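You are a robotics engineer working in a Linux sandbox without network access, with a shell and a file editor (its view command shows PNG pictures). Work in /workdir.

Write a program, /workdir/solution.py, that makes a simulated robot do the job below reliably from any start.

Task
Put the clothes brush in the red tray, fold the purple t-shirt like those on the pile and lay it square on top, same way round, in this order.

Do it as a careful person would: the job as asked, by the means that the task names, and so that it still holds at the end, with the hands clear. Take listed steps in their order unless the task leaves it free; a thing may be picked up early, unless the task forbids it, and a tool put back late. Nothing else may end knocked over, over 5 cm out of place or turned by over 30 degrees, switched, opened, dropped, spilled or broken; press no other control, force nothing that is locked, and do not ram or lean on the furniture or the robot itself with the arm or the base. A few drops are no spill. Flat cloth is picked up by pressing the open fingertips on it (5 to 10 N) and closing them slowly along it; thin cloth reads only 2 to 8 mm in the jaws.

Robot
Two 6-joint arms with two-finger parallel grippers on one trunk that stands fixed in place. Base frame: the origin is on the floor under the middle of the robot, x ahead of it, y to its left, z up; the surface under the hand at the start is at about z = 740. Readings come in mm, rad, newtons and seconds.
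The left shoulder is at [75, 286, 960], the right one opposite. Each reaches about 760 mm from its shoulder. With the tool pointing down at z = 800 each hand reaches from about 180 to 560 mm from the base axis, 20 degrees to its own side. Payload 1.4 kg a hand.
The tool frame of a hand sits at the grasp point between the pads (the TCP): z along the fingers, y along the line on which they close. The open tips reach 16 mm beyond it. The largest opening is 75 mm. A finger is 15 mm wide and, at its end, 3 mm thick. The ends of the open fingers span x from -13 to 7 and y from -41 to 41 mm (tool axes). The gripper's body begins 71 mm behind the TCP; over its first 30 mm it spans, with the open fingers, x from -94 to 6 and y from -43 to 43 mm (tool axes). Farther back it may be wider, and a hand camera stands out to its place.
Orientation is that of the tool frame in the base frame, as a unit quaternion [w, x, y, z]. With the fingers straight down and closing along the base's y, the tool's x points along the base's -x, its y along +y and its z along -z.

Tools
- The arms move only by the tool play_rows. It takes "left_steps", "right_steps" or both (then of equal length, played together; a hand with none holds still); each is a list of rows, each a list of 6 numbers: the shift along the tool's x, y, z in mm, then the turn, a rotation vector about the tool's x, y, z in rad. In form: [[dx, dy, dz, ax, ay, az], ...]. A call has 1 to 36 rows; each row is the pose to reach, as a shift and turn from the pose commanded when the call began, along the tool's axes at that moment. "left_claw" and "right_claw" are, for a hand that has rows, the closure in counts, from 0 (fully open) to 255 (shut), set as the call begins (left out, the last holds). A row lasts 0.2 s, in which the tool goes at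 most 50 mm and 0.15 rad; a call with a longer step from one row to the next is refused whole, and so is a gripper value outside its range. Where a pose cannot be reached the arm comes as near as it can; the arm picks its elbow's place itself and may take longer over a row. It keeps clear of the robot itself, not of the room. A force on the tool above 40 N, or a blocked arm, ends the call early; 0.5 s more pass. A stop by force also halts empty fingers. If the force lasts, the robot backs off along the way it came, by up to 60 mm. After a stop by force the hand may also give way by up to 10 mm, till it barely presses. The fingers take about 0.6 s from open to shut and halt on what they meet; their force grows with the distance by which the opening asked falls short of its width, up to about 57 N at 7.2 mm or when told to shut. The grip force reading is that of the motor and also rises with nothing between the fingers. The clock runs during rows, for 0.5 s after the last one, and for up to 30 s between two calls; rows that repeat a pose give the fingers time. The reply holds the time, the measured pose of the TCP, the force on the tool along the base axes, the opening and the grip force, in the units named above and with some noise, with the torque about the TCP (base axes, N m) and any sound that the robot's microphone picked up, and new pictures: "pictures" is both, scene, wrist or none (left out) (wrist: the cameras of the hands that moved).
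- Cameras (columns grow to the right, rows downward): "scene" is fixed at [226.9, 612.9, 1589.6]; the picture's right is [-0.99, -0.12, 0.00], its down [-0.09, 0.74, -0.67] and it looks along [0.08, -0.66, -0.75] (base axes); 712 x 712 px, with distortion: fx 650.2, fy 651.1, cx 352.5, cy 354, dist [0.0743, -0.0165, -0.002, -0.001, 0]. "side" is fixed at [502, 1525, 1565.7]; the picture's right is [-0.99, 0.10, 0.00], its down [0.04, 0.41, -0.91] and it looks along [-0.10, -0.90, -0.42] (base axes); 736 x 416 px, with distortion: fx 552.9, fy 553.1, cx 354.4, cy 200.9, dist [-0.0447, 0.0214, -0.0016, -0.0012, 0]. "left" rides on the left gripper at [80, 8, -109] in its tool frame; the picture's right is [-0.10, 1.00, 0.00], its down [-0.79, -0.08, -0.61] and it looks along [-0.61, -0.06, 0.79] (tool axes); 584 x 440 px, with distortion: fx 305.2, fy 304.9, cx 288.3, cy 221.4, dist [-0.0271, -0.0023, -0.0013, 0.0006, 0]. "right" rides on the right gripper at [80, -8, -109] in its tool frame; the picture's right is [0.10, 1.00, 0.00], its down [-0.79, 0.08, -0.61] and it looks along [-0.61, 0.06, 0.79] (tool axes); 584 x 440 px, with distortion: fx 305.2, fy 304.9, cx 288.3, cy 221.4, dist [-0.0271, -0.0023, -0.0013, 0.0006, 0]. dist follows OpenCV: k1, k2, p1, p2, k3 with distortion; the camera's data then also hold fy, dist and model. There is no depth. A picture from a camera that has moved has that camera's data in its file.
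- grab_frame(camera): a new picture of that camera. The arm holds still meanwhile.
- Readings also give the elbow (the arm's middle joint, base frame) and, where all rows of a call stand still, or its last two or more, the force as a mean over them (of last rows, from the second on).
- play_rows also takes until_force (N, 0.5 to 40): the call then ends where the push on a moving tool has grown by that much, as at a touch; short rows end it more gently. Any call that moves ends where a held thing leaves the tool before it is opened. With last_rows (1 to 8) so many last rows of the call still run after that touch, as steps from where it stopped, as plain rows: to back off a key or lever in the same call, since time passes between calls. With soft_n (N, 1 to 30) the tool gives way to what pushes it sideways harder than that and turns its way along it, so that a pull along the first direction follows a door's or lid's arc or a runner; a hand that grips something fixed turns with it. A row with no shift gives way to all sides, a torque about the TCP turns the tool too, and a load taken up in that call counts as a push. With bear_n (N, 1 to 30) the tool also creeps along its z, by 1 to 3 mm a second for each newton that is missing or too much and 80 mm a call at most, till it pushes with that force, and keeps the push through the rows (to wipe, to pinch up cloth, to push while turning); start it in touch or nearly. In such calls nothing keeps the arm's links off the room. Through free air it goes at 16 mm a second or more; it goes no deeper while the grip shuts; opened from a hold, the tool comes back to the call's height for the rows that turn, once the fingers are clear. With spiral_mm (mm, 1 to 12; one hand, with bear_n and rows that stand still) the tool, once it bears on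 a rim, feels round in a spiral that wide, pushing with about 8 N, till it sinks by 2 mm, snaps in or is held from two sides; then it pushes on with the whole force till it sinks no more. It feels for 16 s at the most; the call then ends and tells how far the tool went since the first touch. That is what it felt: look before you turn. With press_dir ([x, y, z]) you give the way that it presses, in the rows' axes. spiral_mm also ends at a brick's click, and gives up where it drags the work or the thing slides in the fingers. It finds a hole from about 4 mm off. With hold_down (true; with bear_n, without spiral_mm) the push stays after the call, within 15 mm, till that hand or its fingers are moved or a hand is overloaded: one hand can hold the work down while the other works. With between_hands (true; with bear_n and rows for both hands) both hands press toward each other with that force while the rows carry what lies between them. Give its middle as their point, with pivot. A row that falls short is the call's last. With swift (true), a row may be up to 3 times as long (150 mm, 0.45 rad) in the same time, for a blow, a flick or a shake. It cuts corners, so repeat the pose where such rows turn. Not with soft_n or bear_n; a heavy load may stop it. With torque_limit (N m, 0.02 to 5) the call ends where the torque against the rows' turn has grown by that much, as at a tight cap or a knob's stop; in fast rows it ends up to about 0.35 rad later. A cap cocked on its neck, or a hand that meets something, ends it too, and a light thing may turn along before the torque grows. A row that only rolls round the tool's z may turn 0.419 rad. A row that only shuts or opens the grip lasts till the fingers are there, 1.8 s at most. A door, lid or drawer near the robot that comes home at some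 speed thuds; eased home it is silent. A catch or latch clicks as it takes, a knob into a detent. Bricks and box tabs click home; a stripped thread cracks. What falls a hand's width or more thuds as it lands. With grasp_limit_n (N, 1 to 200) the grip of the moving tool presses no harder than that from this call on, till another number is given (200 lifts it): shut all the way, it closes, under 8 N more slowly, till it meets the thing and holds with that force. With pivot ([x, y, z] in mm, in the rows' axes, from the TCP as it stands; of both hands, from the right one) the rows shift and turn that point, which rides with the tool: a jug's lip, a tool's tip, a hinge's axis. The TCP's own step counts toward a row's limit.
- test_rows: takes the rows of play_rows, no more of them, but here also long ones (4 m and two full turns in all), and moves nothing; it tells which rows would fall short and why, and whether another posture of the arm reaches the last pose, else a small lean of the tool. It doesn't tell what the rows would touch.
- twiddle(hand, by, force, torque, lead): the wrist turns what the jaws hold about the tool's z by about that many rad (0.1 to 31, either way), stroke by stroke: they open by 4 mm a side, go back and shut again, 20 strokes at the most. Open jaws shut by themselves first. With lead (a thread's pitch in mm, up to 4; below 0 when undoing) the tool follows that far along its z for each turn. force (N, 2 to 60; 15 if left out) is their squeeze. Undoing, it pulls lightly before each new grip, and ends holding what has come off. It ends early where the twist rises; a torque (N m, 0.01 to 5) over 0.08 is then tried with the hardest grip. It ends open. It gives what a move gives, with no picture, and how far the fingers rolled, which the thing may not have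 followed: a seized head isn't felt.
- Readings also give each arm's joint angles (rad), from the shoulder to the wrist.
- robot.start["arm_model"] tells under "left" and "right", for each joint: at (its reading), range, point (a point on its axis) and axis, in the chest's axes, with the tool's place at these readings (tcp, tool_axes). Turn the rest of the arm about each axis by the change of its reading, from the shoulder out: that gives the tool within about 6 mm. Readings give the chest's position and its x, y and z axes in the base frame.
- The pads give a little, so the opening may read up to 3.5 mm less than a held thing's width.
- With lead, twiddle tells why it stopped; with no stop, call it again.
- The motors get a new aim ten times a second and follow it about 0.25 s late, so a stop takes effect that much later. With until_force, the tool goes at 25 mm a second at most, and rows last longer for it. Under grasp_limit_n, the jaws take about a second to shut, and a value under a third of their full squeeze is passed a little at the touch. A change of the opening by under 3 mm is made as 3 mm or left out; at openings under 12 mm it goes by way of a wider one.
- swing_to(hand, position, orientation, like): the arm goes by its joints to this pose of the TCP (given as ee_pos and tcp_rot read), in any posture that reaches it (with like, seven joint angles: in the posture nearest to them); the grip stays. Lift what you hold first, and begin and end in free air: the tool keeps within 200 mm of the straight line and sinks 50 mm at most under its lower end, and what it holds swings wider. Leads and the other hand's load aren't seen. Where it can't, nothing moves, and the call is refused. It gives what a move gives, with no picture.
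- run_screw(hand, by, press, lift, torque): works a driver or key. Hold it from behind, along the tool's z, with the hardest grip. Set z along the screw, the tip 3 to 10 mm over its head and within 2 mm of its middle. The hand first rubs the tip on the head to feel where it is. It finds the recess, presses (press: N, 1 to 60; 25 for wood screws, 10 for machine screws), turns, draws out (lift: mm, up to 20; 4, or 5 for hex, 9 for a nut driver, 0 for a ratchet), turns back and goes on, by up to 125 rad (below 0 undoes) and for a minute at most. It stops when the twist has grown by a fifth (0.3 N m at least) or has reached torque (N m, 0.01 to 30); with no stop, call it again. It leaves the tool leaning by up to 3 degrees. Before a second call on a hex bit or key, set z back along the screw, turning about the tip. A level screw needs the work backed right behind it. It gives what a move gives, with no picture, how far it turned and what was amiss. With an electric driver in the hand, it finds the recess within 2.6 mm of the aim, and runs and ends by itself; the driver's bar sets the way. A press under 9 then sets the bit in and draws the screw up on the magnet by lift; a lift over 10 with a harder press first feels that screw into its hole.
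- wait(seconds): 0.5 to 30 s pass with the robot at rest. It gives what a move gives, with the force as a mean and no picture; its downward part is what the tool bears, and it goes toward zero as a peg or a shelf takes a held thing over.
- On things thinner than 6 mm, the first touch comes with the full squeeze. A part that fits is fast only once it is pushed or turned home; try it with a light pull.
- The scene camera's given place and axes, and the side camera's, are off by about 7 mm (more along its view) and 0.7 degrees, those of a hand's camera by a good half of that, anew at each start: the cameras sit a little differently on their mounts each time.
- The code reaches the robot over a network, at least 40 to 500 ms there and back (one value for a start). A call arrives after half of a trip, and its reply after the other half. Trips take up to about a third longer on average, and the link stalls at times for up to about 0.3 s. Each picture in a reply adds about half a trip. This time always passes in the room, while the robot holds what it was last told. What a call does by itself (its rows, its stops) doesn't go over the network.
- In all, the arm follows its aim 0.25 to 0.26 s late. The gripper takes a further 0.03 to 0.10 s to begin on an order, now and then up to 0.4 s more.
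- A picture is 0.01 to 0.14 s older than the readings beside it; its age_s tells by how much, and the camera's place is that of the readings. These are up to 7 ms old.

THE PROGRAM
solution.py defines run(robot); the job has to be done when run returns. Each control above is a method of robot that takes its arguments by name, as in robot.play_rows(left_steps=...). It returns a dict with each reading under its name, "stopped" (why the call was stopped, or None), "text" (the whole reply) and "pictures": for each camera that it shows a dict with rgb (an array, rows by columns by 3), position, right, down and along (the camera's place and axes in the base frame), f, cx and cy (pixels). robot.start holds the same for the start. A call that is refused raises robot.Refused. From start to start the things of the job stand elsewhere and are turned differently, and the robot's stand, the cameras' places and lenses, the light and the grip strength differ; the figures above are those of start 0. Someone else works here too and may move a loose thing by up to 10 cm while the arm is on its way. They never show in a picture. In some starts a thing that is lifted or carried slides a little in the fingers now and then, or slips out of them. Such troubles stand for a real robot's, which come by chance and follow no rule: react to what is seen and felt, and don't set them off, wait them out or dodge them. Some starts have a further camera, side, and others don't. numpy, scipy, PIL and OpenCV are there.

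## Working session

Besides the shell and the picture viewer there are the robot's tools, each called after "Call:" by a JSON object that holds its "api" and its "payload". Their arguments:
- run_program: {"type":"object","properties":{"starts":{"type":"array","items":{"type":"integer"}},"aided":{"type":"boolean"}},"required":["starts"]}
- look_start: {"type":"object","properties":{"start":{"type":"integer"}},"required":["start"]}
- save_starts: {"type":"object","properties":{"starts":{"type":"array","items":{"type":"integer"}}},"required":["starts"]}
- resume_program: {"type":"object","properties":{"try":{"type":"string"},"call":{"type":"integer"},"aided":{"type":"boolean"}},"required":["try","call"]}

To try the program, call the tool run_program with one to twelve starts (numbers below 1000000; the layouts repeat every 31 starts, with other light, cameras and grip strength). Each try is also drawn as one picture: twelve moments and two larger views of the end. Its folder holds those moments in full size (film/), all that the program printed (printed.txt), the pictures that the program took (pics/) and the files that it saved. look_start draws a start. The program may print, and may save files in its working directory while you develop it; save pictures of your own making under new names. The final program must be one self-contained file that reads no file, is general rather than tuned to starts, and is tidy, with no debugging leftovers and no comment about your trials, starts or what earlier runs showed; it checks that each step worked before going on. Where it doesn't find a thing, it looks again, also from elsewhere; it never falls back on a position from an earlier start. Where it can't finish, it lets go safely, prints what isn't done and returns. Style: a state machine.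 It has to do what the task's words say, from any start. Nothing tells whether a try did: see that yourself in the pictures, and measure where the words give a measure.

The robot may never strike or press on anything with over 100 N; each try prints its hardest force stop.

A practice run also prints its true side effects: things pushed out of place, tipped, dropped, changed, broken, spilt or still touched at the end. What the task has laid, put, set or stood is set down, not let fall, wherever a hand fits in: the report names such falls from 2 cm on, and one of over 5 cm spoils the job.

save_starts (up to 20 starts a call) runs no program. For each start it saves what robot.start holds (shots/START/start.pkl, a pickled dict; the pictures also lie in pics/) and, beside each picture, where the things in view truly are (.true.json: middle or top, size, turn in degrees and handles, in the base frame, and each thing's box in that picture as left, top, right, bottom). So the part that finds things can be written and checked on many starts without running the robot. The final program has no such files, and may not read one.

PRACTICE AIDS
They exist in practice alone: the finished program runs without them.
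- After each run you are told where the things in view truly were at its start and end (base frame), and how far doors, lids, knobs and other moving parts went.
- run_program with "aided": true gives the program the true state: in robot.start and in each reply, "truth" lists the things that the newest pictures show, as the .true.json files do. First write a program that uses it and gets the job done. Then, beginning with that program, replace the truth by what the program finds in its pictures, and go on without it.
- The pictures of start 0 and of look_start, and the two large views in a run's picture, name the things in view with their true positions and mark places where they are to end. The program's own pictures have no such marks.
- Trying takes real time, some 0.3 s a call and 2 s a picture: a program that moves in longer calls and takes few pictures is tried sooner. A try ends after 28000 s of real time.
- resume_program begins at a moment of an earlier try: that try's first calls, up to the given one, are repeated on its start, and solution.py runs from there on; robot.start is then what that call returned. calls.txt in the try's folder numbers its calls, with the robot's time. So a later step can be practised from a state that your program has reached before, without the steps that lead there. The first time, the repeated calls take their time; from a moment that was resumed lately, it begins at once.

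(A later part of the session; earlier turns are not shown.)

Call:
{"api": "run_program", "payload": {"starts": [2144,2146,2147,2148,2150,2151,2152,2153,2154,2163,2164,2169], "aided": true}}

```text
start 2144: the program ran to its end; ended at 288 s after 137 calls; force stops 0; side effects: none; picture: runs/047_start2144/film.png
truly, at the start (base frame, mm): clothes brush middle [711.0, -270.0, 757.0], turned -105.0 degrees; red tray top [315.0, 445.0, 744.0], turned -90.0 degrees; purple t-shirt middle [444.0, 110.0, 742.0], its own corners (two of the hem, then the upper outer ends) [[184.0, 292.0, 742.0], [184.0, -72.0, 743.0], [571.0, -165.0, 743.0], [571.0, 384.0, 743.0]], the middle of its top edge [668.0, 110.0, 742.0], 100% lying open; folded purple t-shirt middle [394.0, -299.0, 771.0], turned -80.0 degrees; folded purple t-shirt middle [394.0, -289.0, 750.0], turned -83.0 degrees; red tray middle [315.0, 445.0, 754.0], turned -90.0 degrees
truly, at the end (base frame, mm): clothes brush middle [321.0, 447.0, 761.0], turned -95.0 degrees; red tray top [315.0, 445.0, 744.0], turned -90.0 degrees; purple t-shirt middle [376.0, -290.0, 794.0], its own corners (two of the hem, then the upper outer ends) [[482.0, -250.0, 786.0], [463.0, -306.0, 788.0], [444.0, -245.0, 794.0], [446.0, -328.0, 797.0]], the middle of its top edge [501.0, -261.0, 783.0], 27% lying open; red tray middle [315.0, 445.0, 754.0], turned -90.0 degrees; folded purple t-shirt middle [395.0, -291.0, 771.0], turned -86.0 degrees; folded purple t-shirt middle [395.0, -290.0, 750.0], turned -88.0 degrees
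pass_brush: the move was stopped: stopped in row 7 (right hand): the held thing left the tool; the commanded pose is now the measured one
Done.
t 287.0

start 2146: the program ran to its end; ended at 256 s after 141 calls; force stops 0; side effects: none; picture: runs/047_start2146/film.png
truly, at the start (base frame, mm): clothes brush middle [715.0, -314.0, 757.0], turned 26.0 degrees; red tray top [315.0, 395.0, 744.0], turned -90.0 degrees; purple t-shirt middle [444.0, 60.0, 742.0], its own corners (two of the hem, then the upper outer ends) [[184.0, 242.0, 742.0], [184.0, -122.0, 743.0], [571.0, -215.0, 743.0], [571.0, 334.0, 743.0]], the middle of its top edge [668.0, 60.0, 742.0], 100% lying open; folded purple t-shirt middle [359.0, -349.0, 771.0], turned -88.0 degrees; folded purple t-shirt middle [357.0, -344.0, 750.0], turned -90.0 degrees; red tray middle [315.0, 395.0, 754.0], turned -90.0 degrees
truly, at the end (base frame, mm): clothes brush middle [312.0, 389.0, 761.0], turned 88.0 degrees; red tray top [315.0, 395.0, 744.0], turned -90.0 degrees; purple t-shirt middle [352.0, -335.0, 793.0], its own corners (two of the hem, then the upper outer ends) [[480.0, -272.0, 788.0], [451.0, -382.0, 796.0], [396.0, -312.0, 787.0], [414.0, -375.0, 794.0]], the middle of its top edge [475.0, -334.0, 783.0], 28% lying open; red tray middle [315.0, 395.0, 754.0], turned -90.0 degrees; folded purple t-shirt middle [358.0, -331.0, 771.0], turned -90.0 degrees; folded purple t-shirt middle [355.0, -336.0, 750.0], turned -92.0 degrees
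pass_brush: a finger came down on the brush
pass_brush: a finger came down on the brush
Done.
t 255.7

start 2147: the program ran to its end; ended at 318 s after 172 calls; force stops 0; side effects: none; picture: runs/047_start2147/film.png
truly, at the start (base frame, mm): clothes brush middle [720.0, -383.0, 757.0], turned -91.0 degrees; red tray top [365.0, 395.0, 744.0], turned -90.0 degrees; purple t-shirt middle [494.0, 60.0, 742.0], its own corners (two of the hem, then the upper outer ends) [[234.0, 242.0, 742.0], [234.0, -122.0, 743.0], [621.0, -215.0, 743.0], [621.0, 334.0, 743.0]], the middle of its top edge [718.0, 60.0, 742.0], 100% lying open; folded purple t-shirt middle [452.0, -374.0, 771.0], turned -76.0 degrees; red tray middle [365.0, 395.0, 754.0], turned -90.0 degrees; folded purple t-shirt middle [451.0, -364.0, 750.0], turned -78.0 degrees
truly, at the end (base frame, mm): clothes brush middle [368.0, 393.0, 761.0], turned -87.0 degrees; red tray top [365.0, 395.0, 744.0], turned -90.0 degrees; purple t-shirt middle [437.0, -364.0, 794.0], its own corners (two of the hem, then the upper outer ends) [[534.0, -284.0, 787.0], [549.0, -342.0, 791.0], [481.0, -298.0, 796.0], [501.0, -422.0, 802.0]], the middle of its top edge [558.0, -337.0, 789.0], 26% lying open; red tray middle [365.0, 395.0, 754.0], turned -90.0 degrees; folded purple t-shirt middle [440.0, -361.0, 771.0], turned -75.0 degrees; folded purple t-shirt middle [442.0, -358.0, 750.0], turned -77.0 degrees
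pass_brush: the brush has been moved
pass_brush: the move was stopped: stopped in row 7 (right hand): the held thing left the tool; the commanded pose is now the measured one
brush_to_tray: the brush has been moved
brush_to_tray: the brush has been moved
Done.
t 317.9

start 2148: the program ran to its end; ended at 245 s after 126 calls; force stops 0; side effects: none; picture: runs/047_start2148/film.png
truly, at the start (base frame, mm): clothes brush middle [736.0, -230.0, 757.0], turned 73.0 degrees; red tray top [315.0, 445.0, 744.0], turned -90.0 degrees; purple t-shirt middle [444.0, 110.0, 742.0], its own corners (two of the hem, then the upper outer ends) [[184.0, 292.0, 742.0], [184.0, -72.0, 743.0], [571.0, -165.0, 743.0], [571.0, 384.0, 743.0]], the middle of its top edge [668.0, 110.0, 742.0], 100% lying open; red tray middle [315.0, 445.0, 754.0], turned -90.0 degrees; folded purple t-shirt middle [341.0, -323.0, 771.0], turned -80.0 degrees; folded purple t-shirt middle [340.0, -313.0, 750.0], turned -82.0 degrees
truly, at the end (base frame, mm): clothes brush middle [319.0, 446.0, 761.0], turned 94.0 degrees; red tray top [315.0, 445.0, 744.0], turned -90.0 degrees; purple t-shirt middle [335.0, -323.0, 793.0], its own corners (two of the hem, then the upper outer ends) [[457.0, -232.0, 787.0], [449.0, -346.0, 788.0], [406.0, -287.0, 792.0], [399.0, -344.0, 797.0]], the middle of its top edge [449.0, -302.0, 788.0], 27% lying open; red tray middle [315.0, 445.0, 754.0], turned -90.0 degrees; folded purple t-shirt middle [339.0, -323.0, 771.0], turned -83.0 degrees; folded purple t-shirt middle [338.0, -321.0, 750.0], turned -85.0 degrees
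Done.
t 244.8

start 2150: the program ran to its end; ended at 245 s after 135 calls; force stops 0; side effects: none; picture: runs/047_start2150/film.png
truly, at the start (base frame, mm): clothes brush middle [647.0, -310.0, 757.0], turned -99.0 degrees; red tray top [365.0, 395.0, 744.0], turned -90.0 degrees; purple t-shirt middle [494.0, 60.0, 742.0], its own corners (two of the hem, then the upper outer ends) [[234.0, 242.0, 742.0], [234.0, -122.0, 743.0], [621.0, -215.0, 743.0], [621.0, 334.0, 743.0]], the middle of its top edge [718.0, 60.0, 742.0], 100% lying open; folded purple t-shirt middle [389.0, -374.0, 771.0], turned -93.0 degrees; folded purple t-shirt middle [386.0, -373.0, 750.0], turned -96.0 degrees; red tray middle [365.0, 395.0, 754.0], turned -90.0 degrees
truly, at the end (base frame, mm): clothes brush middle [372.0, 389.0, 761.0], turned -91.0 degrees; red tray top [365.0, 395.0, 744.0], turned -90.0 degrees; purple t-shirt middle [382.0, -359.0, 795.0], its own corners (two of the hem, then the upper outer ends) [[506.0, -301.0, 786.0], [484.0, -413.0, 786.0], [453.0, -350.0, 787.0], [448.0, -395.0, 798.0]], the middle of its top edge [499.0, -371.0, 783.0], 27% lying open; red tray middle [365.0, 395.0, 754.0], turned -90.0 degrees; folded purple t-shirt middle [388.0, -361.0, 771.0], turned -96.0 degrees; folded purple t-shirt middle [384.0, -370.0, 750.0], turned -98.0 degrees
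Done.
t 245.0

start 2151: the program ran to its end; ended at 277 s after 127 calls; force stops 0; side effects: none; picture: runs/047_start2151/film.png
truly, at the start (base frame, mm): clothes brush middle [601.0, -399.0, 757.0], turned 115.0 degrees; red tray top [315.0, 295.0, 744.0], turned -90.0 degrees; purple t-shirt middle [444.0, -40.0, 742.0], its own corners (two of the hem, then the upper outer ends) [[184.0, 142.0, 742.0], [184.0, -222.0, 743.0], [571.0, -315.0, 743.0], [571.0, 234.0, 743.0]], the middle of its top edge [668.0, -40.0, 742.0], 100% lying open; red tray middle [315.0, 295.0, 754.0], turned -90.0 degrees; folded purple t-shirt middle [360.0, -474.0, 771.0], turned -73.0 degrees; folded purple t-shirt middle [358.0, -465.0, 750.0], turned -75.0 degrees
truly, at the end (base frame, mm): clothes brush middle [319.0, 291.0, 761.0], turned 98.0 degrees; red tray top [315.0, 295.0, 744.0], turned -90.0 degrees; purple t-shirt middle [373.0, -460.0, 793.0], its own corners (two of the hem, then the upper outer ends) [[469.0, -360.0, 786.0], [501.0, -482.0, 783.0], [422.0, -404.0, 794.0], [444.0, -480.0, 787.0]], the middle of its top edge [492.0, -433.0, 783.0], 28% lying open; folded purple t-shirt middle [379.0, -456.0, 771.0], turned -75.0 degrees; folded purple t-shirt middle [380.0, -455.0, 750.0], turned -76.0 degrees; red tray middle [315.0, 295.0, 754.0], turned -90.0 degrees
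Done.
t 275.6

start 2152: the program ran to its end; ended at 225 s after 126 calls; force stops 0; side effects: none; picture: runs/047_start2152/film.png
truly, at the start (base frame, mm): clothes brush middle [619.0, -464.0, 757.0], turned 71.0 degrees; red tray top [315.0, 295.0, 744.0], turned -90.0 degrees; purple t-shirt middle [444.0, -40.0, 742.0], its own corners (two of the hem, then the upper outer ends) [[184.0, 142.0, 742.0], [184.0, -222.0, 743.0], [571.0, -315.0, 743.0], [571.0, 234.0, 743.0]], the middle of its top edge [668.0, -40.0, 742.0], 100% lying open; folded purple t-shirt middle [355.0, -415.0, 771.0], turned -99.0 degrees; folded purple t-shirt middle [353.0, -419.0, 750.0], turned -102.0 degrees; red tray middle [315.0, 295.0, 754.0], turned -90.0 degrees
truly, at the end (base frame, mm): clothes brush middle [318.0, 300.0, 761.0], turned 90.0 degrees; red tray top [315.0, 295.0, 744.0], turned -90.0 degrees; purple t-shirt middle [352.0, -407.0, 793.0], its own corners (two of the hem, then the upper outer ends) [[471.0, -340.0, 792.0], [460.0, -461.0, 787.0], [417.0, -370.0, 794.0], [415.0, -448.0, 791.0]], the middle of its top edge [474.0, -421.0, 783.0], 27% lying open; folded purple t-shirt middle [366.0, -407.0, 771.0], turned -98.0 degrees; folded purple t-shirt middle [362.0, -417.0, 750.0], turned -100.0 degrees; red tray middle [315.0, 295.0, 754.0], turned -90.0 degrees
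Done.
t 225.1

start 2153: the program ran to its end; ended at 256 s after 126 calls; force stops 0; side effects: none; picture: runs/047_start2153/film.png
truly, at the start (base frame, mm): clothes brush middle [697.0, -366.0, 757.0], turned 121.0 degrees; red tray top [315.0, 395.0, 744.0], turned -90.0 degrees; purple t-shirt middle [444.0, 60.0, 742.0], its own corners (two of the hem, then the upper outer ends) [[184.0, 242.0, 742.0], [184.0, -122.0, 743.0], [571.0, -215.0, 743.0], [571.0, 334.0, 743.0]], the middle of its top edge [668.0, 60.0, 742.0], 100% lying open; folded purple t-shirt middle [385.0, -374.0, 771.0], turned -88.0 degrees; folded purple t-shirt middle [382.0, -370.0, 750.0], turned -91.0 degrees; red tray middle [315.0, 395.0, 754.0], turned -90.0 degrees
truly, at the end (base frame, mm): clothes brush middle [317.0, 400.0, 761.0], turned 84.0 degrees; red tray top [315.0, 395.0, 744.0], turned -90.0 degrees; purple t-shirt middle [375.0, -363.0, 793.0], its own corners (two of the hem, then the upper outer ends) [[484.0, -322.0, 786.0], [476.0, -409.0, 795.0], [447.0, -322.0, 795.0], [449.0, -365.0, 793.0]], the middle of its top edge [498.0, -368.0, 783.0], 28% lying open; red tray middle [315.0, 395.0, 754.0], turned -90.0 degrees; folded purple t-shirt middle [383.0, -364.0, 771.0], turned -93.0 degrees; folded purple t-shirt middle [380.0, -367.0, 750.0], turned -94.0 degrees
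Done.
t 255.3

start 2154: the program ran to its end; ended at 271 s after 134 calls; force stops 0; side effects: none; picture: runs/047_start2154/film.png
truly, at the start (base frame, mm): clothes brush middle [650.0, -396.0, 757.0], turned 75.0 degrees; red tray top [365.0, 395.0, 744.0], turned -90.0 degrees; purple t-shirt middle [494.0, 60.0, 742.0], its own corners (two of the hem, then the upper outer ends) [[234.0, 242.0, 742.0], [234.0, -122.0, 743.0], [621.0, -215.0, 743.0], [621.0, 334.0, 743.0]], the middle of its top edge [718.0, 60.0, 742.0], 100% lying open; folded purple t-shirt middle [389.0, -318.0, 771.0], turned -85.0 degrees; folded purple t-shirt middle [390.0, -311.0, 750.0], turned -88.0 degrees; red tray middle [365.0, 395.0, 754.0], turned -90.0 degrees
truly, at the end (base frame, mm): clothes brush middle [363.0, 398.0, 761.0], turned 90.0 degrees; red tray top [365.0, 395.0, 744.0], turned -90.0 degrees; purple t-shirt middle [388.0, -310.0, 794.0], its own corners (two of the hem, then the upper outer ends) [[494.0, -239.0, 784.0], [492.0, -330.0, 787.0], [456.0, -291.0, 792.0], [469.0, -321.0, 797.0]], the middle of its top edge [505.0, -302.0, 783.0], 27% lying open; red tray middle [365.0, 395.0, 754.0], turned -90.0 degrees; folded purple t-shirt middle [392.0, -306.0, 771.0], turned -84.0 degrees; folded purple t-shirt middle [393.0, -306.0, 750.0], turned -87.0 degrees
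Done.
t 269.9

start 2163: the program ran to its end; ended at 291 s after 134 calls; force stops 0; side effects: none; picture: runs/047_start2163/film.png
truly, at the start (base frame, mm): clothes brush middle [668.0, -212.0, 757.0], turned 177.0 degrees; red tray top [365.0, 445.0, 744.0], turned -90.0 degrees; purple t-shirt middle [494.0, 110.0, 742.0], its own corners (two of the hem, then the upper outer ends) [[234.0, 292.0, 742.0], [234.0, -72.0, 743.0], [621.0, -165.0, 743.0], [621.0, 384.0, 743.0]], the middle of its top edge [718.0, 110.0, 742.0], 100% lying open; folded purple t-shirt middle [378.0, -277.0, 771.0], turned -99.0 degrees; folded purple t-shirt middle [376.0, -280.0, 750.0], turned -101.0 degrees; red tray middle [365.0, 445.0, 754.0], turned -90.0 degrees
truly, at the end (base frame, mm): clothes brush middle [364.0, 444.0, 761.0], turned 91.0 degrees; red tray top [365.0, 445.0, 744.0], turned -90.0 degrees; purple t-shirt middle [372.0, -265.0, 793.0], its own corners (two of the hem, then the upper outer ends) [[472.0, -244.0, 802.0], [475.0, -308.0, 786.0], [441.0, -227.0, 793.0], [442.0, -309.0, 797.0]], the middle of its top edge [488.0, -275.0, 784.0], 27% lying open; red tray middle [365.0, 445.0, 754.0], turned -90.0 degrees; folded purple t-shirt middle [374.0, -265.0, 771.0], turned -98.0 degrees; folded purple t-shirt middle [371.0, -275.0, 750.0], turned -101.0 degrees
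Done.
t 289.3

start 2164: the program ran to its end; ended at 373 s after 153 calls; force stops 0; side effects: none; picture: runs/047_start2164/film.png
truly, at the start (base frame, mm): clothes brush middle [741.0, -464.0, 757.0], turned 170.0 degrees; red tray top [315.0, 295.0, 744.0], turned -90.0 degrees; purple t-shirt middle [444.0, -40.0, 742.0], its own corners (two of the hem, then the upper outer ends) [[184.0, 142.0, 742.0], [184.0, -222.0, 743.0], [571.0, -315.0, 743.0], [571.0, 234.0, 743.0]], the middle of its top edge [668.0, -40.0, 742.0], 100% lying open; folded purple t-shirt middle [350.0, -478.0, 771.0], turned -116.0 degrees; folded purple t-shirt middle [349.0, -469.0, 750.0], turned -119.0 degrees; red tray middle [315.0, 295.0, 754.0], turned -90.0 degrees
truly, at the end (base frame, mm): clothes brush middle [312.0, 296.0, 761.0], turned 89.0 degrees; red tray top [315.0, 295.0, 744.0], turned -90.0 degrees; purple t-shirt middle [354.0, -463.0, 794.0], its own corners (two of the hem, then the upper outer ends) [[489.0, -455.0, 786.0], [428.0, -545.0, 798.0], [436.0, -473.0, 789.0], [379.0, -520.0, 793.0]], the middle of its top edge [460.0, -514.0, 783.0], 27% lying open; red tray middle [315.0, 295.0, 754.0], turned -90.0 degrees
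brush_to_tray: the move was stopped: stopped in row 1 (left hand): the held thing left the tool; the commanded pose is now the measured one
Done.
t 371.8

start 2169: the program ran to its end; ended at 246 s after 127 calls; force stops 0; side effects: none; picture: runs/047_start2169/film.png
truly, at the start (base frame, mm): clothes brush middle [662.0, -455.0, 757.0], turned -54.0 degrees; red tray top [315.0, 245.0, 744.0], turned -90.0 degrees; purple t-shirt middle [444.0, -90.0, 742.0], its own corners (two of the hem, then the upper outer ends) [[184.0, 92.0, 742.0], [184.0, -272.0, 743.0], [571.0, -365.0, 743.0], [571.0, 184.0, 743.0]], the middle of its top edge [668.0, -90.0, 742.0], 100% lying open; red tray middle [315.0, 245.0, 754.0], turned -90.0 degrees; folded purple t-shirt middle [411.0, -516.0, 771.0], turned -74.0 degrees; folded purple t-shirt middle [410.0, -507.0, 750.0], turned -77.0 degrees
truly, at the end (base frame, mm): clothes brush middle [320.0, 245.0, 761.0], turned -93.0 degrees; red tray top [315.0, 245.0, 744.0], turned -90.0 degrees; purple t-shirt middle [392.0, -522.0, 793.0], its own corners (two of the hem, then the upper outer ends) [[502.0, -430.0, 790.0], [508.0, -546.0, 787.0], [470.0, -506.0, 788.0], [451.0, -536.0, 789.0]], the middle of its top edge [506.0, -492.0, 784.0], 29% lying open; folded purple t-shirt middle [396.0, -510.0, 771.0], turned -81.0 degrees; folded purple t-shirt middle [398.0, -510.0, 750.0], turned -81.0 degrees; red tray middle [315.0, 245.0, 754.0], turned -90.0 degrees
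Done.
t 245.5
```

```bash
cd /workdir; python3 dev/hems.py 047; python3 dev/widths.py 047; python3 dev/tops.py 047; ls runs | tail -15
```

```text
047 2144      R strip w 146 v   -4    6 du  -9  15 | end v   33  -20 u   90   66 z 786 788 | 
047 2146      R strip w 159 v    1  -12 du  -1   3 | end v   65  -43 u  119   93 z 789 796 | 
047 2147      R strip w 154 v    0    8 du  -6   5 | end v   48  -10 u  110  109 z 788 791 | 
047 2148      R strip w 160 v   12  -17 du -12  15 | end v   76  -35 u  127  106 z 788 788 | 
047 2150      R strip w 161 v    5   -3 du -11   8 | end v   71  -42 u  111  101 z 786 786 | 
047 2151      L strip w 177 v   10  -13 du  -3  -3 | end v   70  -54 u  111  111 z 786 783 | 
047 2152      L strip w 181 v   24  -11 du  -7  -2 | end v   81  -40 u   95  101 z 792 787 | 
047 2153      R strip w 160 v    5    8 du  -3   8 | end v   46  -40 u   98   93 z 786 795 | 
047 2154      R strip w 148 v   -2    1 du  -3   9 | end v   55  -34 u  109   97 z 784 788 | 
047 2163      R strip w 164 v    5   -9 du  -6   5 | end v   35  -27 u   93  106 z 803 786 | 
047 2164      L strip w 170 v   10  -10 du  -4   0 | end v   64  -41 u  111   97 z 786 798 | 
047 2169      L strip w 165 v   17    1 du  -5   2 | end v   67  -47 u  118  103 z 790 787 | 
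      w-95 w-50 w0 w50 w85 | box left right | far near | strip top | out l r far
{
   2144 [ 186  194  204  210  200  211  101 -110  118 -131  169  815    7    3   16] neck [108.  21.]
   2146 [ 199  205  209  217  214  220  106 -114  119 -113  178  813    8    4   11] neck [117.   6.]
   2147 [ 176  187  194  196  198  200   98 -102  132 -112  163  812    6    2   13] neck [119.  -8.]
   2148 [ 183  189  206  217  211  217  106 -111  129 -120  170  816    6    6   15] neck [113.   7.]
   2150 [ 178  190  203  213  215  217   98 -119  121 -118  161  814    8    8   10] neck [112.   1.]
   2151 [ 190  198  214  218  217  225  110 -115  143 -118  179  814    8    4   25] neck [115.  -6.]
   2152 [ 190  193  205  213  214  216  104 -112  127 -124  177  817    8    4   15] neck [109.   1.]
   2153 [ 190  194  208  218  203  219  107 -112  125 -128  172  813   10    6   19] neck [115.   1.]
   2154 [ 180  194  213  222  224  228  106 -122  121 -117  172  814    8   10    9] neck [112.  -8.]
   2163 [ 181  189  205  212  209  213  106 -107  121 -117  171  810    6    3   13] neck [115.   8.]
   2164 [ 192  197  210  214  209  216   97 -119  123 -116  167  812    3    5   17] neck [112.  -1.]
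   2169 [ 193  203  219  218  209  222  111 -111  124 -118  182  813    6    3   13] neck [111.   5.]
   mean [ 186  194  208  214  210  217  104 -113  125 -119  172  814    7    5   15]
2144 true neck [107.8  20.8] middle [-20.    1.1] corners [[-131.0, -89.0], [103.0, -100.0], [91.0, 104.0], [-129.0, 85.0]] spot err [-1.3 -1.2  0.8]
2146 true neck [116.7   5.9] middle [-5.9  1.4] corners [[-113.0, -97.0], [103.0, -96.0], [111.0, 105.0], [-113.0, 94.0]] spot err [ 3.1  2.9 -0.8]
2147 true neck [118.7  -7.8] middle [-4.5 -2.2] corners [[-112.0, -86.0], [108.0, -98.0], [105.0, 92.0], [-111.0, 82.0]] spot err [2.  0.9 1.1]
2148 true neck [112.8   7.2] middle [-4.1 -0.7] corners [[-120.0, -82.0], [99.0, -106.0], [122.0, 96.0], [-109.0, 88.0]] spot err [ 0.3 -6.8  0.2]
2150 true neck [112.1   1.1] middle [-5.   0.2] corners [[-111.0, -82.0], [104.0, -103.0], [98.0, 108.0], [-118.0, 79.0]] spot err [ 4.2 -0.9 -0.9]
2151 true neck [114.9  -6. ] middle [-7.1 -1.4] corners [[-118.0, -90.0], [101.0, -101.0], [97.0, 111.0], [-117.0, 88.0]] spot err [ 0.6 -2.7  0.1]
2152 true neck [109.1   1.2] middle [-13.1  -1.5] corners [[-124.0, -95.0], [94.0, -98.0], [97.0, 94.0], [-122.0, 83.0]] spot err [-1.9 -3.3  0.7]
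2153 true neck [114.5   1. ] middle [-8.1 -0.3] corners [[-117.0, -95.0], [113.0, -98.0], [92.0, 99.0], [-128.0, 83.0]] spot err [-0.8 -0.9  0.6]
2154 true neck [112.4  -7.6] middle [-3.6 -3.4] corners [[-117.0, -83.0], [104.0, -110.0], [89.0, 108.0], [-113.0, 78.0]] spot err [ 4.  -2.1 -1.2]
2163 true neck [114.6   8. ] middle [-3.   0.2] corners [[-111.0, -90.0], [109.0, -101.0], [103.0, 100.0], [-117.0, 83.0]] spot err [ 7.4 -2.3  0.1]
2164 true neck [112.2  -0.8] middle [-5.2 -2.6] corners [[-112.0, -88.0], [107.0, -101.0], [98.0, 101.0], [-116.0, 84.0]] spot err [-2.  -0.8 -0.6]
2169 true neck [111.2   5.4] middle [-5.5 -4.4] corners [[-118.0, -96.0], [97.0, -112.0], [111.0, 88.0], [-117.0, 88.0]] spot err [ 3.7 -4.1 -0.7]
046_start2138
046_start2139
046_start2140
047_start2144
047_start2146
047_start2147
047_start2148
047_start2150
047_start2151
047_start2152
047_start2153
047_start2154
047_start2163
047_start2164
047_start2169
```

```bash
cd /workdir; cat src/4_brush.py; cat src/6_job.py
```

```text
# ---------------------------------------------------------------- plans for the brush

GRASP_HEIGHT = BRUSH_TOP - 7


def lies_in(tray, brush):
    return bool(np.all(abs(local(tray, [at(brush, -45), at(brush, 45)])) < (82, 38)))


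def upright_grasp(brush):
    """The left hand's pose straight over the brush's middle, if it reaches there."""
    pose = np.r_[brush[:2], GRASP_HEIGHT + 2], facing(nearest_axis(brush[2], azimuth("left", brush)))
    return pose if leeway("left", pose, (0, 55)) > 3 else None


def leaning_grasp(brush, pile):
    """The right hand's plainest grasp as (pose, lean), or None.

    To reach farther it leans along the brush, takes it nearer to its end, comes a little
    askew so that the jaws turn it, and rolls.
    """
    outward = azimuth("right", brush)
    axis = np.r_[brush[:2], nearest_axis(brush[2], outward)]
    sense = np.sign(axis[2] - outward)
    options = itertools.product(range(0, 49, 4), (0, 15, 28, 36, 45), (0, 8, 16, 24), (0, 5, 10))
    for lean, offset, skew, roll in sorted(options, key=lambda o: np.dot(o, (0.15, 0.2, 0.4, 1))):
        if offset + 0.42 * skew > 46:
            continue
        pose = (np.r_[at(axis, -offset), GRASP_HEIGHT + 0.4 * roll],
                facing(axis[2] - sense * skew, lean, -sense * roll))
        if leeway("right", pose, (0, 55)) > 3 and hand_clear(pose, pile):
            return pose, lean
    return None


def relay_pose(shirt, lean):
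    """Where the right hand sets the brush on the flat shirt, in the left hand's reach."""
    poses = [(np.array([x, y, GRASP_HEIGHT + 2]), facing(heading, lean))
             for x in (360, 390) for y in (20, 50) for heading in (10, 25)
             if abs(local(shirt, (x, y))[1]) < 150]
    if not poses:
        raise Trouble("there is no place to pass the brush on")
    return max(poses, key=lambda pose: leeway("right", pose, (0, 60)))


def hook_stroke(brush, pile):
    """The right hand's two poses that pull the brush's nearer end round from behind, or None."""
    outward = azimuth("right", brush)
    axis = np.r_[brush[:2], nearest_axis(brush[2], outward + 15)]
    sense = np.sign(axis[2] - outward)
    inward = -turn("z", outward + 0.5 * nearest_axis(axis[2] + 90 - outward, 0))[:, 0]
    for margin, length, offset, height, lean, twist in itertools.product(
            (3, 0), (66, 50, 34), (32, 44), (14, 20), range(30, 75, 3), (60, -60, 80, -80, 100, -100)):
        start = tips_at(at(axis, -offset, -sense * 36), TABLE + height, facing(outward, lean) @ turn("z", twist))
        if (all(hand_clear(moved(start, share * length * inward), pile) for share in (1, 0.5, 0))
                and leeway("right", start, (0, 45)) > margin):
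            return start, moved(start, length * inward)
    return None


# ---------------------------------------------------------------- the job

HUES = {"brush": WOOD, "tray": RED, "shirt": PURPLE, "pile": PURPLE}
BRUSH_IN_TRAY, SHIRT_ON_PILE = "brush in the tray", "shirt folded and laid square on the pile"
PILE_IN_PLACE = "pile back in its place"
MOST_TROUBLES, MOST_VISITS, MOST_RETURNS = 4, 12, 3
THINNEST = 1.5
PUSH_HEIGHT = 7.0


class Job:
    """Each state is a method that returns the next state.

    After a trouble the hands let go and the job goes on from the state in self.resume.
    """

    def __init__(self, robot):
        self.robot = robot
        self.arms = Arms(robot)
        self.correction = np.zeros(6)
        self.view = None
        self.shape = {"brush": BRUSH, "tray": TRAY, "shirt": SHIRT, "pile": PILE}
        self.spot = {}
        self.home = self.destination = None
        self.folded_side, self.strip_width = 0, STRIP_WIDTH
        self.resume = self.calibrate
        self.visits = Counter()
        self.done = {BRUSH_IN_TRAY: False, SHIRT_ON_PILE: False, PILE_IN_PLACE: True}

    # ------------------------------------------------------------ looking

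    def picture(self, camera):
        return self.robot.grab_frame(camera=camera)["pictures"][camera]

    def glance(self):
        return View(self.picture("scene"), self.correction)

    def hand_view(self, hand):
        arms = self.arms
        return hand_camera(self.picture(hand), hand, arms.reading(hand), arms.wrist_error[hand], arms.offset[hand])

    def other_views(self):
        """Views from each hand's camera held over its half of the table, then from the side camera."""
        for hand in HANDS[::-1]:
            for heading in (-15, 15):
                base = np.r_[ARM_BASE[hand], heading]
                self.arms.travel({hand: [(np.r_[at(base, 300), 1040], facing(heading, 15))]}, hold=2)
                yield self.hand_view(hand)
            self.arms.park()
        if "side" in self.robot.start["pictures"]:
            yield View(self.picture("side"), np.zeros(6))

    def locate(self, view, name, need):
        spot = view.find(self.shape[name], HUES[name], need, self.spot.get(name))
        if spot is not None:
            self.spot[name] = spot
        return spot is not None

    def look(self, *names, need=0.5):
        self.arms.park()
        self.view = self.glance()
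        for name in names:
            if not self.locate(self.view, name, need):
                if not any(self.locate(view, name, 0.6) for view in self.other_views()):
                    raise Trouble(f"the {name} is not to be seen")
                self.arms.park()

    def has_moved(self, view, name):
        return view.shows_shift(self.view, self.shape[name], HUES[name], self.spot[name])

    def check_unmoved(self, *names):
        view = self.glance()
        for name in names:
            if self.has_moved(view, name):
                raise Trouble(f"the {name} has been moved")

    def gauge_wrist(self, hand):
        """Find how far the wrist lies from its readings, by how the hand's camera sees the flat shirt."""
        arms = self.arms
        for height in (140, 165):
            arms.travel({**{other: [arms.parking[other]] for other in HANDS},
                         hand: [hem_viewpoint(hand, self.spot["shirt"], height)]}, hold=1, claw=SHUT)
            error = measure_wrist(self.picture(hand), hand, arms.reading(hand), self.spot["shirt"])
            arms.shift([hand], turn("z", azimuth(hand, arms.goal[hand][0])) @ (-90, 0, -45))
            if error is not None:
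                arms.wrist_error[hand] = error
                return
            self.look("shirt", need=0.35)

    def touch(self, hand, point):
        """Rest the shut fingertips on the shirt; gives what the camera and the arm make of their place."""
        arms = self.arms
        pose = showing_pose(hand, point, self.view.eye)
        arms.travel({hand: [moved(pose, 75 * UP), moved(pose, 35 * UP)]})
        depth = arms.feel_down(hand, pose)
        view, reached = self.glance(), arms.pose(hand)
        arms.move({hand: [moved(pose, -depth * UP), moved(pose, 80 * UP)]}, step=30)
        return hand, view.picture, view.find_fingertips(moved(reached, depth * UP)), tip_of(reached)

    def calibrate(self):
        """Bring the cameras and the arms' readings into agreement."""
        self.look("shirt", need=0.35)
        touches = []
        for hand in HANDS:
            self.gauge_wrist(hand)
            tries = (self.touch(hand, at(self.spot["shirt"], u, SIDE[hand] * v))
                     for u, v in ((140, 90), (340, 110), (240, 20), (150, -30)))
            touches += itertools.islice((touch for touch in tries if touch[2] is not None), 2)
        if len(touches) < 2:
            raise Trouble("the camera does not show the fingertips")
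        self.correction, offsets = reconcile(touches)
        for hand in HANDS:
            self.arms.offset[hand][:2] += offsets[hand]
        return self.find_brush

    # ------------------------------------------------------------ the brush

    def centred_on_brush(self, hand, pose):
        """The grasp, moved across the brush to where the hand's own camera sees it."""
        brush = self.spot["brush"]
        seen = self.hand_view(hand).find(BRUSH, WOOD, 0.5, brush)
        if seen is None:
            return pose
        if apart(seen, brush) > 45:
            raise Trouble("the brush has been moved")
        seen[2] = nearest_axis(seen[2], brush[2])
        aside = local(brush, pose[0])[1] - local(seen, pose[0])[1]
        return moved(pose, turn("z", seen[2]) @ (0, aside, 0))

    def take_brush(self, hand, pose):
        """Grasp the brush; gives the height of the grasp."""
        arms = self.arms
        arms.travel({hand: [drawn_back(hand, pose), moved(pose, 50 * UP)]}, claw=OPEN)
        arms.allow_for_lag([hand], (1, 1, 0.5))
        self.check_unmoved("brush")
        pose = self.centred_on_brush(hand, pose)
        arms.move({hand: [moved(pose, 40 * UP), pose]}, step=14)
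        if arms.miss(hand)[2] < -11:
            raise Trouble("a finger came down on the brush")
        arms.settle(hand, pose[1][:, 1], 4)
        arms.grip([hand], SHUT, grasp_limit_n=200)
        self.check_brush_held(hand)
        return arms.pose(hand)[0][2]

    def check_brush_held(self, hand):
        if not 30 < self.arms.opening(hand) < 52:
            raise Trouble("the brush is not in the hand")

    def set_brush_down(self, hand, pose):
        arms = self.arms
        self.check_brush_held(hand)
        arms.allow_for_lag([hand], (1, 1, 0))
        arms.lag[hand][2] = 0
        arms.move({hand: [moved(pose, -4 * UP)]}, step=12)
        arms.grip([hand], claw_for(62))
        arms.shift([hand], 130 * UP, step=30)

    def find_brush(self):
        self.resume = self.find_brush
        self.look("brush", "tray", "pile", "shirt")
        brush = self.spot["brush"]
        self.done[BRUSH_IN_TRAY] = lies_in(self.spot["tray"], brush)
        if self.done[BRUSH_IN_TRAY]:
            return self.find_flat_shirt
        if upright_grasp(brush):
            return self.brush_to_tray
        return self.pass_brush if leaning_grasp(brush, self.spot["pile"]) else self.turn_brush

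    def turn_brush(self):
        """Pull a brush that lies crosswise and too far out round toward the robot."""
        arms = self.arms
        stroke = hook_stroke(self.spot["brush"], self.spot["pile"])
        if stroke is None:
            raise Trouble("the brush is out of reach")
        start, end = stroke
        arms.travel({"right": [drawn_back("right", start), moved(start, 45 * UP)]}, claw=SHUT)
        arms.allow_for_lag(["right"], (1, 1, 0.5))
        self.check_unmoved("brush")
        arms.move({"right": [start]}, step=15)
        arms.move({"right": [end]}, step=10)
        arms.move({"right": [moved(between(end, start, 0.15), 40 * UP), drawn_back("right", end)]}, step=25)
        return self.find_brush

    def pass_brush(self):
        """The right hand brings the brush to where the left one reaches it."""
        arms, pile = self.arms, self.spot["pile"]
        pose, lean = leaning_grasp(self.spot["brush"], pile)
        end = relay_pose(self.spot["shirt"], lean)
        height = self.take_brush("right", pose)
        path = [around("right", pose, end, share) for share in np.linspace(0, 1, 12)]
        low = all(hand_clear(moved(p, 35 * UP), pile) and not over_pile(pile, p[0], 75) for p in path)
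        lift = (35 if low else 62) * UP
        arms.shift(["right"], lift, step=15)
        arms.allow_for_lag(["right"], (0, 0, 1))
        arms.move({"right": [moved(end, lift)]}, step=30, arc=True)
        self.set_brush_down("right", (np.r_[end[0][:2], height + CLOTH - TABLE], end[1]))
        return self.find_brush

    def brush_to_tray(self):
        arms = self.arms
        height = self.take_brush("left", upright_grasp(self.spot["brush"]))
        arms.shift(["left"], 42 * UP, step=15)
        for _ in range(3):
            tray = self.spot["tray"]
            end = np.r_[tray[:2], height + TRAY_FLOOR - CLOTH], facing(nearest_axis(tray[2], azimuth("left", tray)))
            arms.allow_for_lag(["left"], (0, 0, 1))
            arms.move({"left": [moved(end, 40 * UP)]}, step=30, arc=True)
            if not self.has_moved(self.glance(), "tray"):
                self.set_brush_down("left", end)
                return self.find_brush
            arms.shift(["left"], 90 * UP)
            self.look("tray")
            arms.travel({"left": [moved(end, 130 * UP)]})
        raise Trouble("the tray does not stay in one place")

    # ------------------------------------------------------------ the shirt

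    def pinch(self, poses, approach, opening, depth, watched=("shirt",)):
        """Press the open fingertips on the cloth and close them along it, harder if it is missed."""
        arms, hands = self.arms, list(poses)
        poses = {hand: arms.levelled(hand, pose, depth) for hand, pose in poses.items()}
        arms.travel({hand: [approach[hand], moved(pose, 55 * UP), moved(pose, 30 * UP), moved(pose, 18 * UP)]
                     for hand, pose in poses.items()}, claw=claw_for(opening))
        self.check_unmoved(*watched)
        for extra in (0, 7, 14):
            arms.move({hand: [poses[hand], pressed(hand, poses[hand], depth + extra)] for hand in hands}, step=12)
            arms.grip(hands, SHUT, grasp_limit_n=40)
            hands = [hand for hand in hands if arms.opening(hand) < THINNEST]
            if not hands:
                return
            arms.grip(hands, claw_for(20))
            arms.move({hand: [poses[hand], moved(poses[hand], 22 * UP)] for hand in hands}, step=12)
            arms.grip(hands, claw_for(opening))
        raise Trouble("the cloth was not pinched up")

    def check_cloth_held(self):
        if min(self.arms.opening(hand) for hand in HANDS) < THINNEST:
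            raise Trouble("the shirt has slipped from a hand")

    def find_flat_shirt(self):
        self.resume = self.find_flat_shirt
        self.look("shirt")
        if self.folded_side:
            self.spot["shirt"] = self.view.measure_open_side(self.spot["shirt"], -self.folded_side)
            return self.fold_side
        return self.draw_shirt if self.spot["shirt"][0] > NEAREST_HEM + 22 else self.fold_side

    def draw_shirt(self):
        """Pull a shirt whose shoulders lie too far out toward the robot by its hem."""
        arms, shirt = self.arms, self.spot["shirt"]
        points = {hand: at(shirt, HEM_PINCH, SIDE[hand] * 130) for hand in HANDS}
        poses = {hand: near_pose(hand, points[hand], CLOTH) for hand in HANDS}
        self.pinch(poses, {hand: moved(poses[hand], (40, 0, 130)) for hand in HANDS}, 46, 18)
        pull = np.array([NEAREST_HEM + 4 - shirt[0], 0, 0])
        arms.move({hand: [moved(poses[hand], 10 * UP), moved(poses[hand], pull + 5 * UP)] for hand in HANDS}, step=15)
        self.check_cloth_held()
        arms.grip(HANDS, claw_for(46))
        arms.shift(HANDS, (30, 0, 130), step=30)
        return self.find_flat_shirt

    def fold_side(self):
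        """Fold one side under, shifting the shirt so that the strip ends between the arms."""
        arms, shirt = self.arms, self.spot["shirt"]
        lies = at(shirt, NECK / 2)[1]
        side = -self.folded_side or (1 if lies < STRIP_MIDDLE + 15 else -1)
        wanted = STRIP_MIDDLE + (0 if self.folded_side else side * (FLAP_DRAG + 8))
        middle = side * max(side * wanted, side * lies + FLAP_DRAG + 8)
        pinch, lift, lay = side_fold(shirt, side, middle)
        far, near = HANDS[::side]
        aside = {far: (np.array([480.0, side * 320, 900]), facing(0, 25)),
                 near: (np.array([290.0, -side * 120, 890]), facing(0))}
        self.pinch(pinch, aside, 46, 18)
        arms.move(lift, step=35, hold=1)
        self.check_cloth_held()
        arms.move(lay, step=25)
        self.check_cloth_held()
        arms.grip(HANDS, claw_for(46))
        arms.travel({hand: [moved(arms.goal[hand], (10, -side * 20, 60) if hand == near else 65 * UP), aside[hand]]
                     for hand in HANDS})
        self.spot["shirt"] = np.array([shirt[0], wanted, 0])
        self.shape["shirt"] = STRIP if self.folded_side else ONE_SIDE_FOLDED[side]
        self.folded_side = side
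        return self.find_strip if self.shape["shirt"] is STRIP else self.find_flat_shirt

    def find_strip(self):
        self.resume = self.find_strip
        self.look("shirt", "pile")
        self.spot["shirt"], self.strip_width = self.view.measure_strip(self.spot["shirt"])
        pile = self.spot["pile"]
        if laying_leeway(pile) > (8 if self.home is None else 2):
            return self.fold_onto_pile
        self.destination = laying_spot(pile, self.spot["shirt"])
        if apart(pile, self.destination) > 20:
            return self.fetch_pile
        if laying_leeway(pile) < -4:
            raise Trouble("the pile cannot be brought in reach of both hands")
        return self.fold_onto_pile

    def push_pile(self, end, leans):
        arms = self.arms
        stroke = [arms.levelled("right", pose, 0) for pose in push_stroke(self.spot["pile"], end, leans)]
        arms.travel({"right": [drawn_back("right", moved(stroke[0], 30 * UP)), moved(stroke[0], 70 * UP)]}, claw=OPEN)
        arms.allow_for_lag(["right"], (1, 1, 0))
        self.check_unmoved("pile")
        height = -arms.feel_down("right", stroke[0])
        if height > 20:
            raise Trouble("the fingers came down on the pile")
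        behind, *stroke, clear = [moved(pose, (height + PUSH_HEIGHT) * UP) for pose in stroke]
        arms.move({"right": [moved(behind, 12 * UP), behind]})
        if self.home is None:
            self.home = self.spot["pile"]
        self.done[PILE_IN_PLACE] = False
        arms.move({"right": stroke}, step=18)
        arms.settle("right", turn("z", end[2])[:, 1], 5)
        arms.move({"right": [clear, moved(clear, 65 * UP), drawn_back("right", moved(clear, 45 * UP))]}, step=40)
        self.spot["pile"] = end

    def fetch_pile(self):
        """Only the right hand reaches the pile's place: slide the pile to where both do."""
        self.push_pile(self.destination, (0, 8, 16, 22))
        return self.find_strip

    def fold_onto_pile(self):
        """Lift the strip by its middle, so that it hangs double, and lay it on the pile collar up."""
        arms, pile, strip = self.arms, self.spot["pile"], self.spot["shirt"]
        middle = np.r_[at(strip, MIDDLE_FOLD), strip[2]]
        poses = across(middle, 0, self.strip_width / 2 - MIDDLE_INSET, CLOTH + 4)
        self.pinch(poses, across(middle, 10, 150, CLOTH + 140), 75, MIDDLE_DEPTH, ("shirt", "pile"))
        half_span = self.strip_width / 2 - MIDDLE_INSET + MIDDLE_SPREAD
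        over, touching, low, laid = lay_stations(pile, half_span)
        hanging = HANGING + LAY_RISE
        arms.move(through(poses, across(middle, 0, half_span, CLOTH + 30),
                          across(middle, 10, half_span, CLOTH + 0.6 * hanging, 22),
                          across(middle, 25, half_span, PILE_TOP + hanging + 10, 42)), step=35)
        self.check_cloth_held()
        arms.allow_for_lag(HANDS, (0, 0, 1))
        arms.move(through(over), step=30, hold=1)
        arms.allow_for_lag(HANDS, (0.7, 0.7, 0.8))
        arms.shift(HANDS, 0, hold=2)
        self.check_cloth_held()
        for hand in HANDS:
            arms.lag[hand] *= 0.3
        arms.move(through(touching, low), step=22)
        arms.allow_for_lag(HANDS)
        arms.move(through(laid), step=20)
        self.check_cloth_held()
        self.shape["pile"], self.resume = STACK, self.check_stack
        arms.grip(HANDS, claw_for(31))
        axes = turn("z", pile[2])
        arms.move({hand: [moved(laid[hand], axes @ (-8, 0, 32)), moved(laid[hand], axes @ (15, SIDE[hand] * 10, 95))]
                   for hand in HANDS}, step=25)
        return self.square_shirt

    def tuck(self, u, half_span, opening):
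        """Nudge both flanks of the laid shirt inward with the sides of the fingers."""
        arms = self.arms
        above, beside, flush = (across(self.spot["pile"], u, span, PILE_TOP + height)
                                for span, height in ((150, 75), (150, 4), (half_span, 4)))
        arms.move(through(above, beside), step=30, claw=claw_for(opening))
        arms.allow_for_lag(HANDS)
        arms.move(through(flush), step=10, hold=1)
        arms.move(through(beside, above), step=25)

    def square_shirt(self):
        """Bring the shirt's flanks flush with the pile's, and pat its creases flat."""
        arms, pile = self.arms, self.spot["pile"]
        self.tuck(49, 97, 44)
        for u in (-66, 38):
            above, resting = (across(pile, u, 74, PILE_TOP + height) for height in (62, 4))
            arms.move(through(above), step=30)
            arms.move(through(resting, resting, above), step=15)
        self.tuck(74, 101, 26)
        arms.move(through(across(pile, -60, 95, PILE_TOP + 100)))
        arms.travel({"left": [(np.array([300.0, 100, 930]), facing(-50, 15))],
                     "right": [(np.array([320.0, -380, 930]), facing(20, 10))]})
        return self.check_stack

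    def check_stack(self):
        """See that no cloth sticks out from the pile, and that the pile stands where it stood."""
        self.resume = self.check_stack
        self.look("pile")
        pile = self.spot["pile"]
        self.done[SHIRT_ON_PILE] = self.shape["pile"] is STACK and self.view.overhang(STACK, pile) < 28
        if self.home is None:
            return self.check_tray
        self.done[PILE_IN_PLACE] = apart(pile, self.home) < 40 and abs(pile[2] - self.home[2]) < 20
        if abs(local(pile, self.home)[1]) > 25 and self.visits[self.return_pile] < MOST_RETURNS:
            return self.return_pile
        return self.check_tray

    def return_pile(self):
        pile = self.spot["pile"]
        ahead, aside = local(pile, self.home)
        straight = np.r_[at(pile, np.clip(ahead, -0.3 * abs(aside), 0.3 * abs(aside)), aside), pile[2]]
        self.push_pile(self.home if abs(slip_of(pile, self.home)) < 35 else straight, (-15, -8, 0, 8, 16))
        return self.check_stack

    def check_tray(self):
        """See that the brush still lies in the tray."""
        self.resume = self.check_tray
        self.look("brush", "tray")
        self.done[BRUSH_IN_TRAY] = lies_in(self.spot["tray"], self.spot["brush"])
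        return None

    # ------------------------------------------------------------ running

    def set_down(self):
        """Lower whatever the hands hold until it rests."""
        arms, way = self.arms, {}
        for hand in HANDS:
            if arms.claw[hand] == SHUT and arms.opening(hand) > THINNEST:
                pose = arms.pose(hand)
                on_pile = "pile" in self.spot and over_pile(self.spot["pile"], pose[0], 10)
                way[hand] = [moved(pose, min(0, (PILE_TOP if on_pile else TABLE) + 14 - tip_of(pose)[2]) * UP)]
        if way:
            arms.move(way, step=20)

    def open_hands(self):
        for hand in HANDS:
            if self.arms.claw[hand] == SHUT:
                self.arms.grip([hand], claw_for(self.arms.opening(hand) + 22))

    def rise(self):
        low = {hand: self.arms.pose(hand) for hand in HANDS if self.arms.pose(hand)[0][2] < 880}
        if low:
            self.arms.move({hand: [moved(pose, 35 * UP), drawn_back(hand, moved(pose, 25 * UP))]
                            for hand, pose in low.items()}, step=30)

    def let_go(self):
        """Set down what is held, open the hands and take them clear."""
        for step in (self.set_down, self.open_hands, self.rise, self.arms.park):
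            try:
                step()
            except (Trouble, self.robot.Refused) as trouble:
                print(f"while letting go: {trouble}")

    def run(self):
        state, troubles = self.calibrate, Counter()
        while state is not None:
            try:
                self.visits[state] += 1
                if self.visits[state] > MOST_VISITS:
                    troubles[self.resume] = MOST_TROUBLES
                    raise Trouble("this step has been tried too often")
                state = state()
            except (Trouble, self.robot.Refused) as trouble:
                print(f"{state.__name__}: {trouble}")
                self.let_go()
                troubles[self.resume] += 1
                if troubles[self.resume] <= MOST_TROUBLES:
                    state = self.resume
                elif self.home is not None and self.resume not in (self.check_stack, self.check_tray):
                    state = self.check_stack
                else:
                    state = None
        undone = [step for step, done in self.done.items() if not done]
        print("Not done: " + "; ".join(undone) if undone else "Done.")


def run(robot):
    Job(robot).run()
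```

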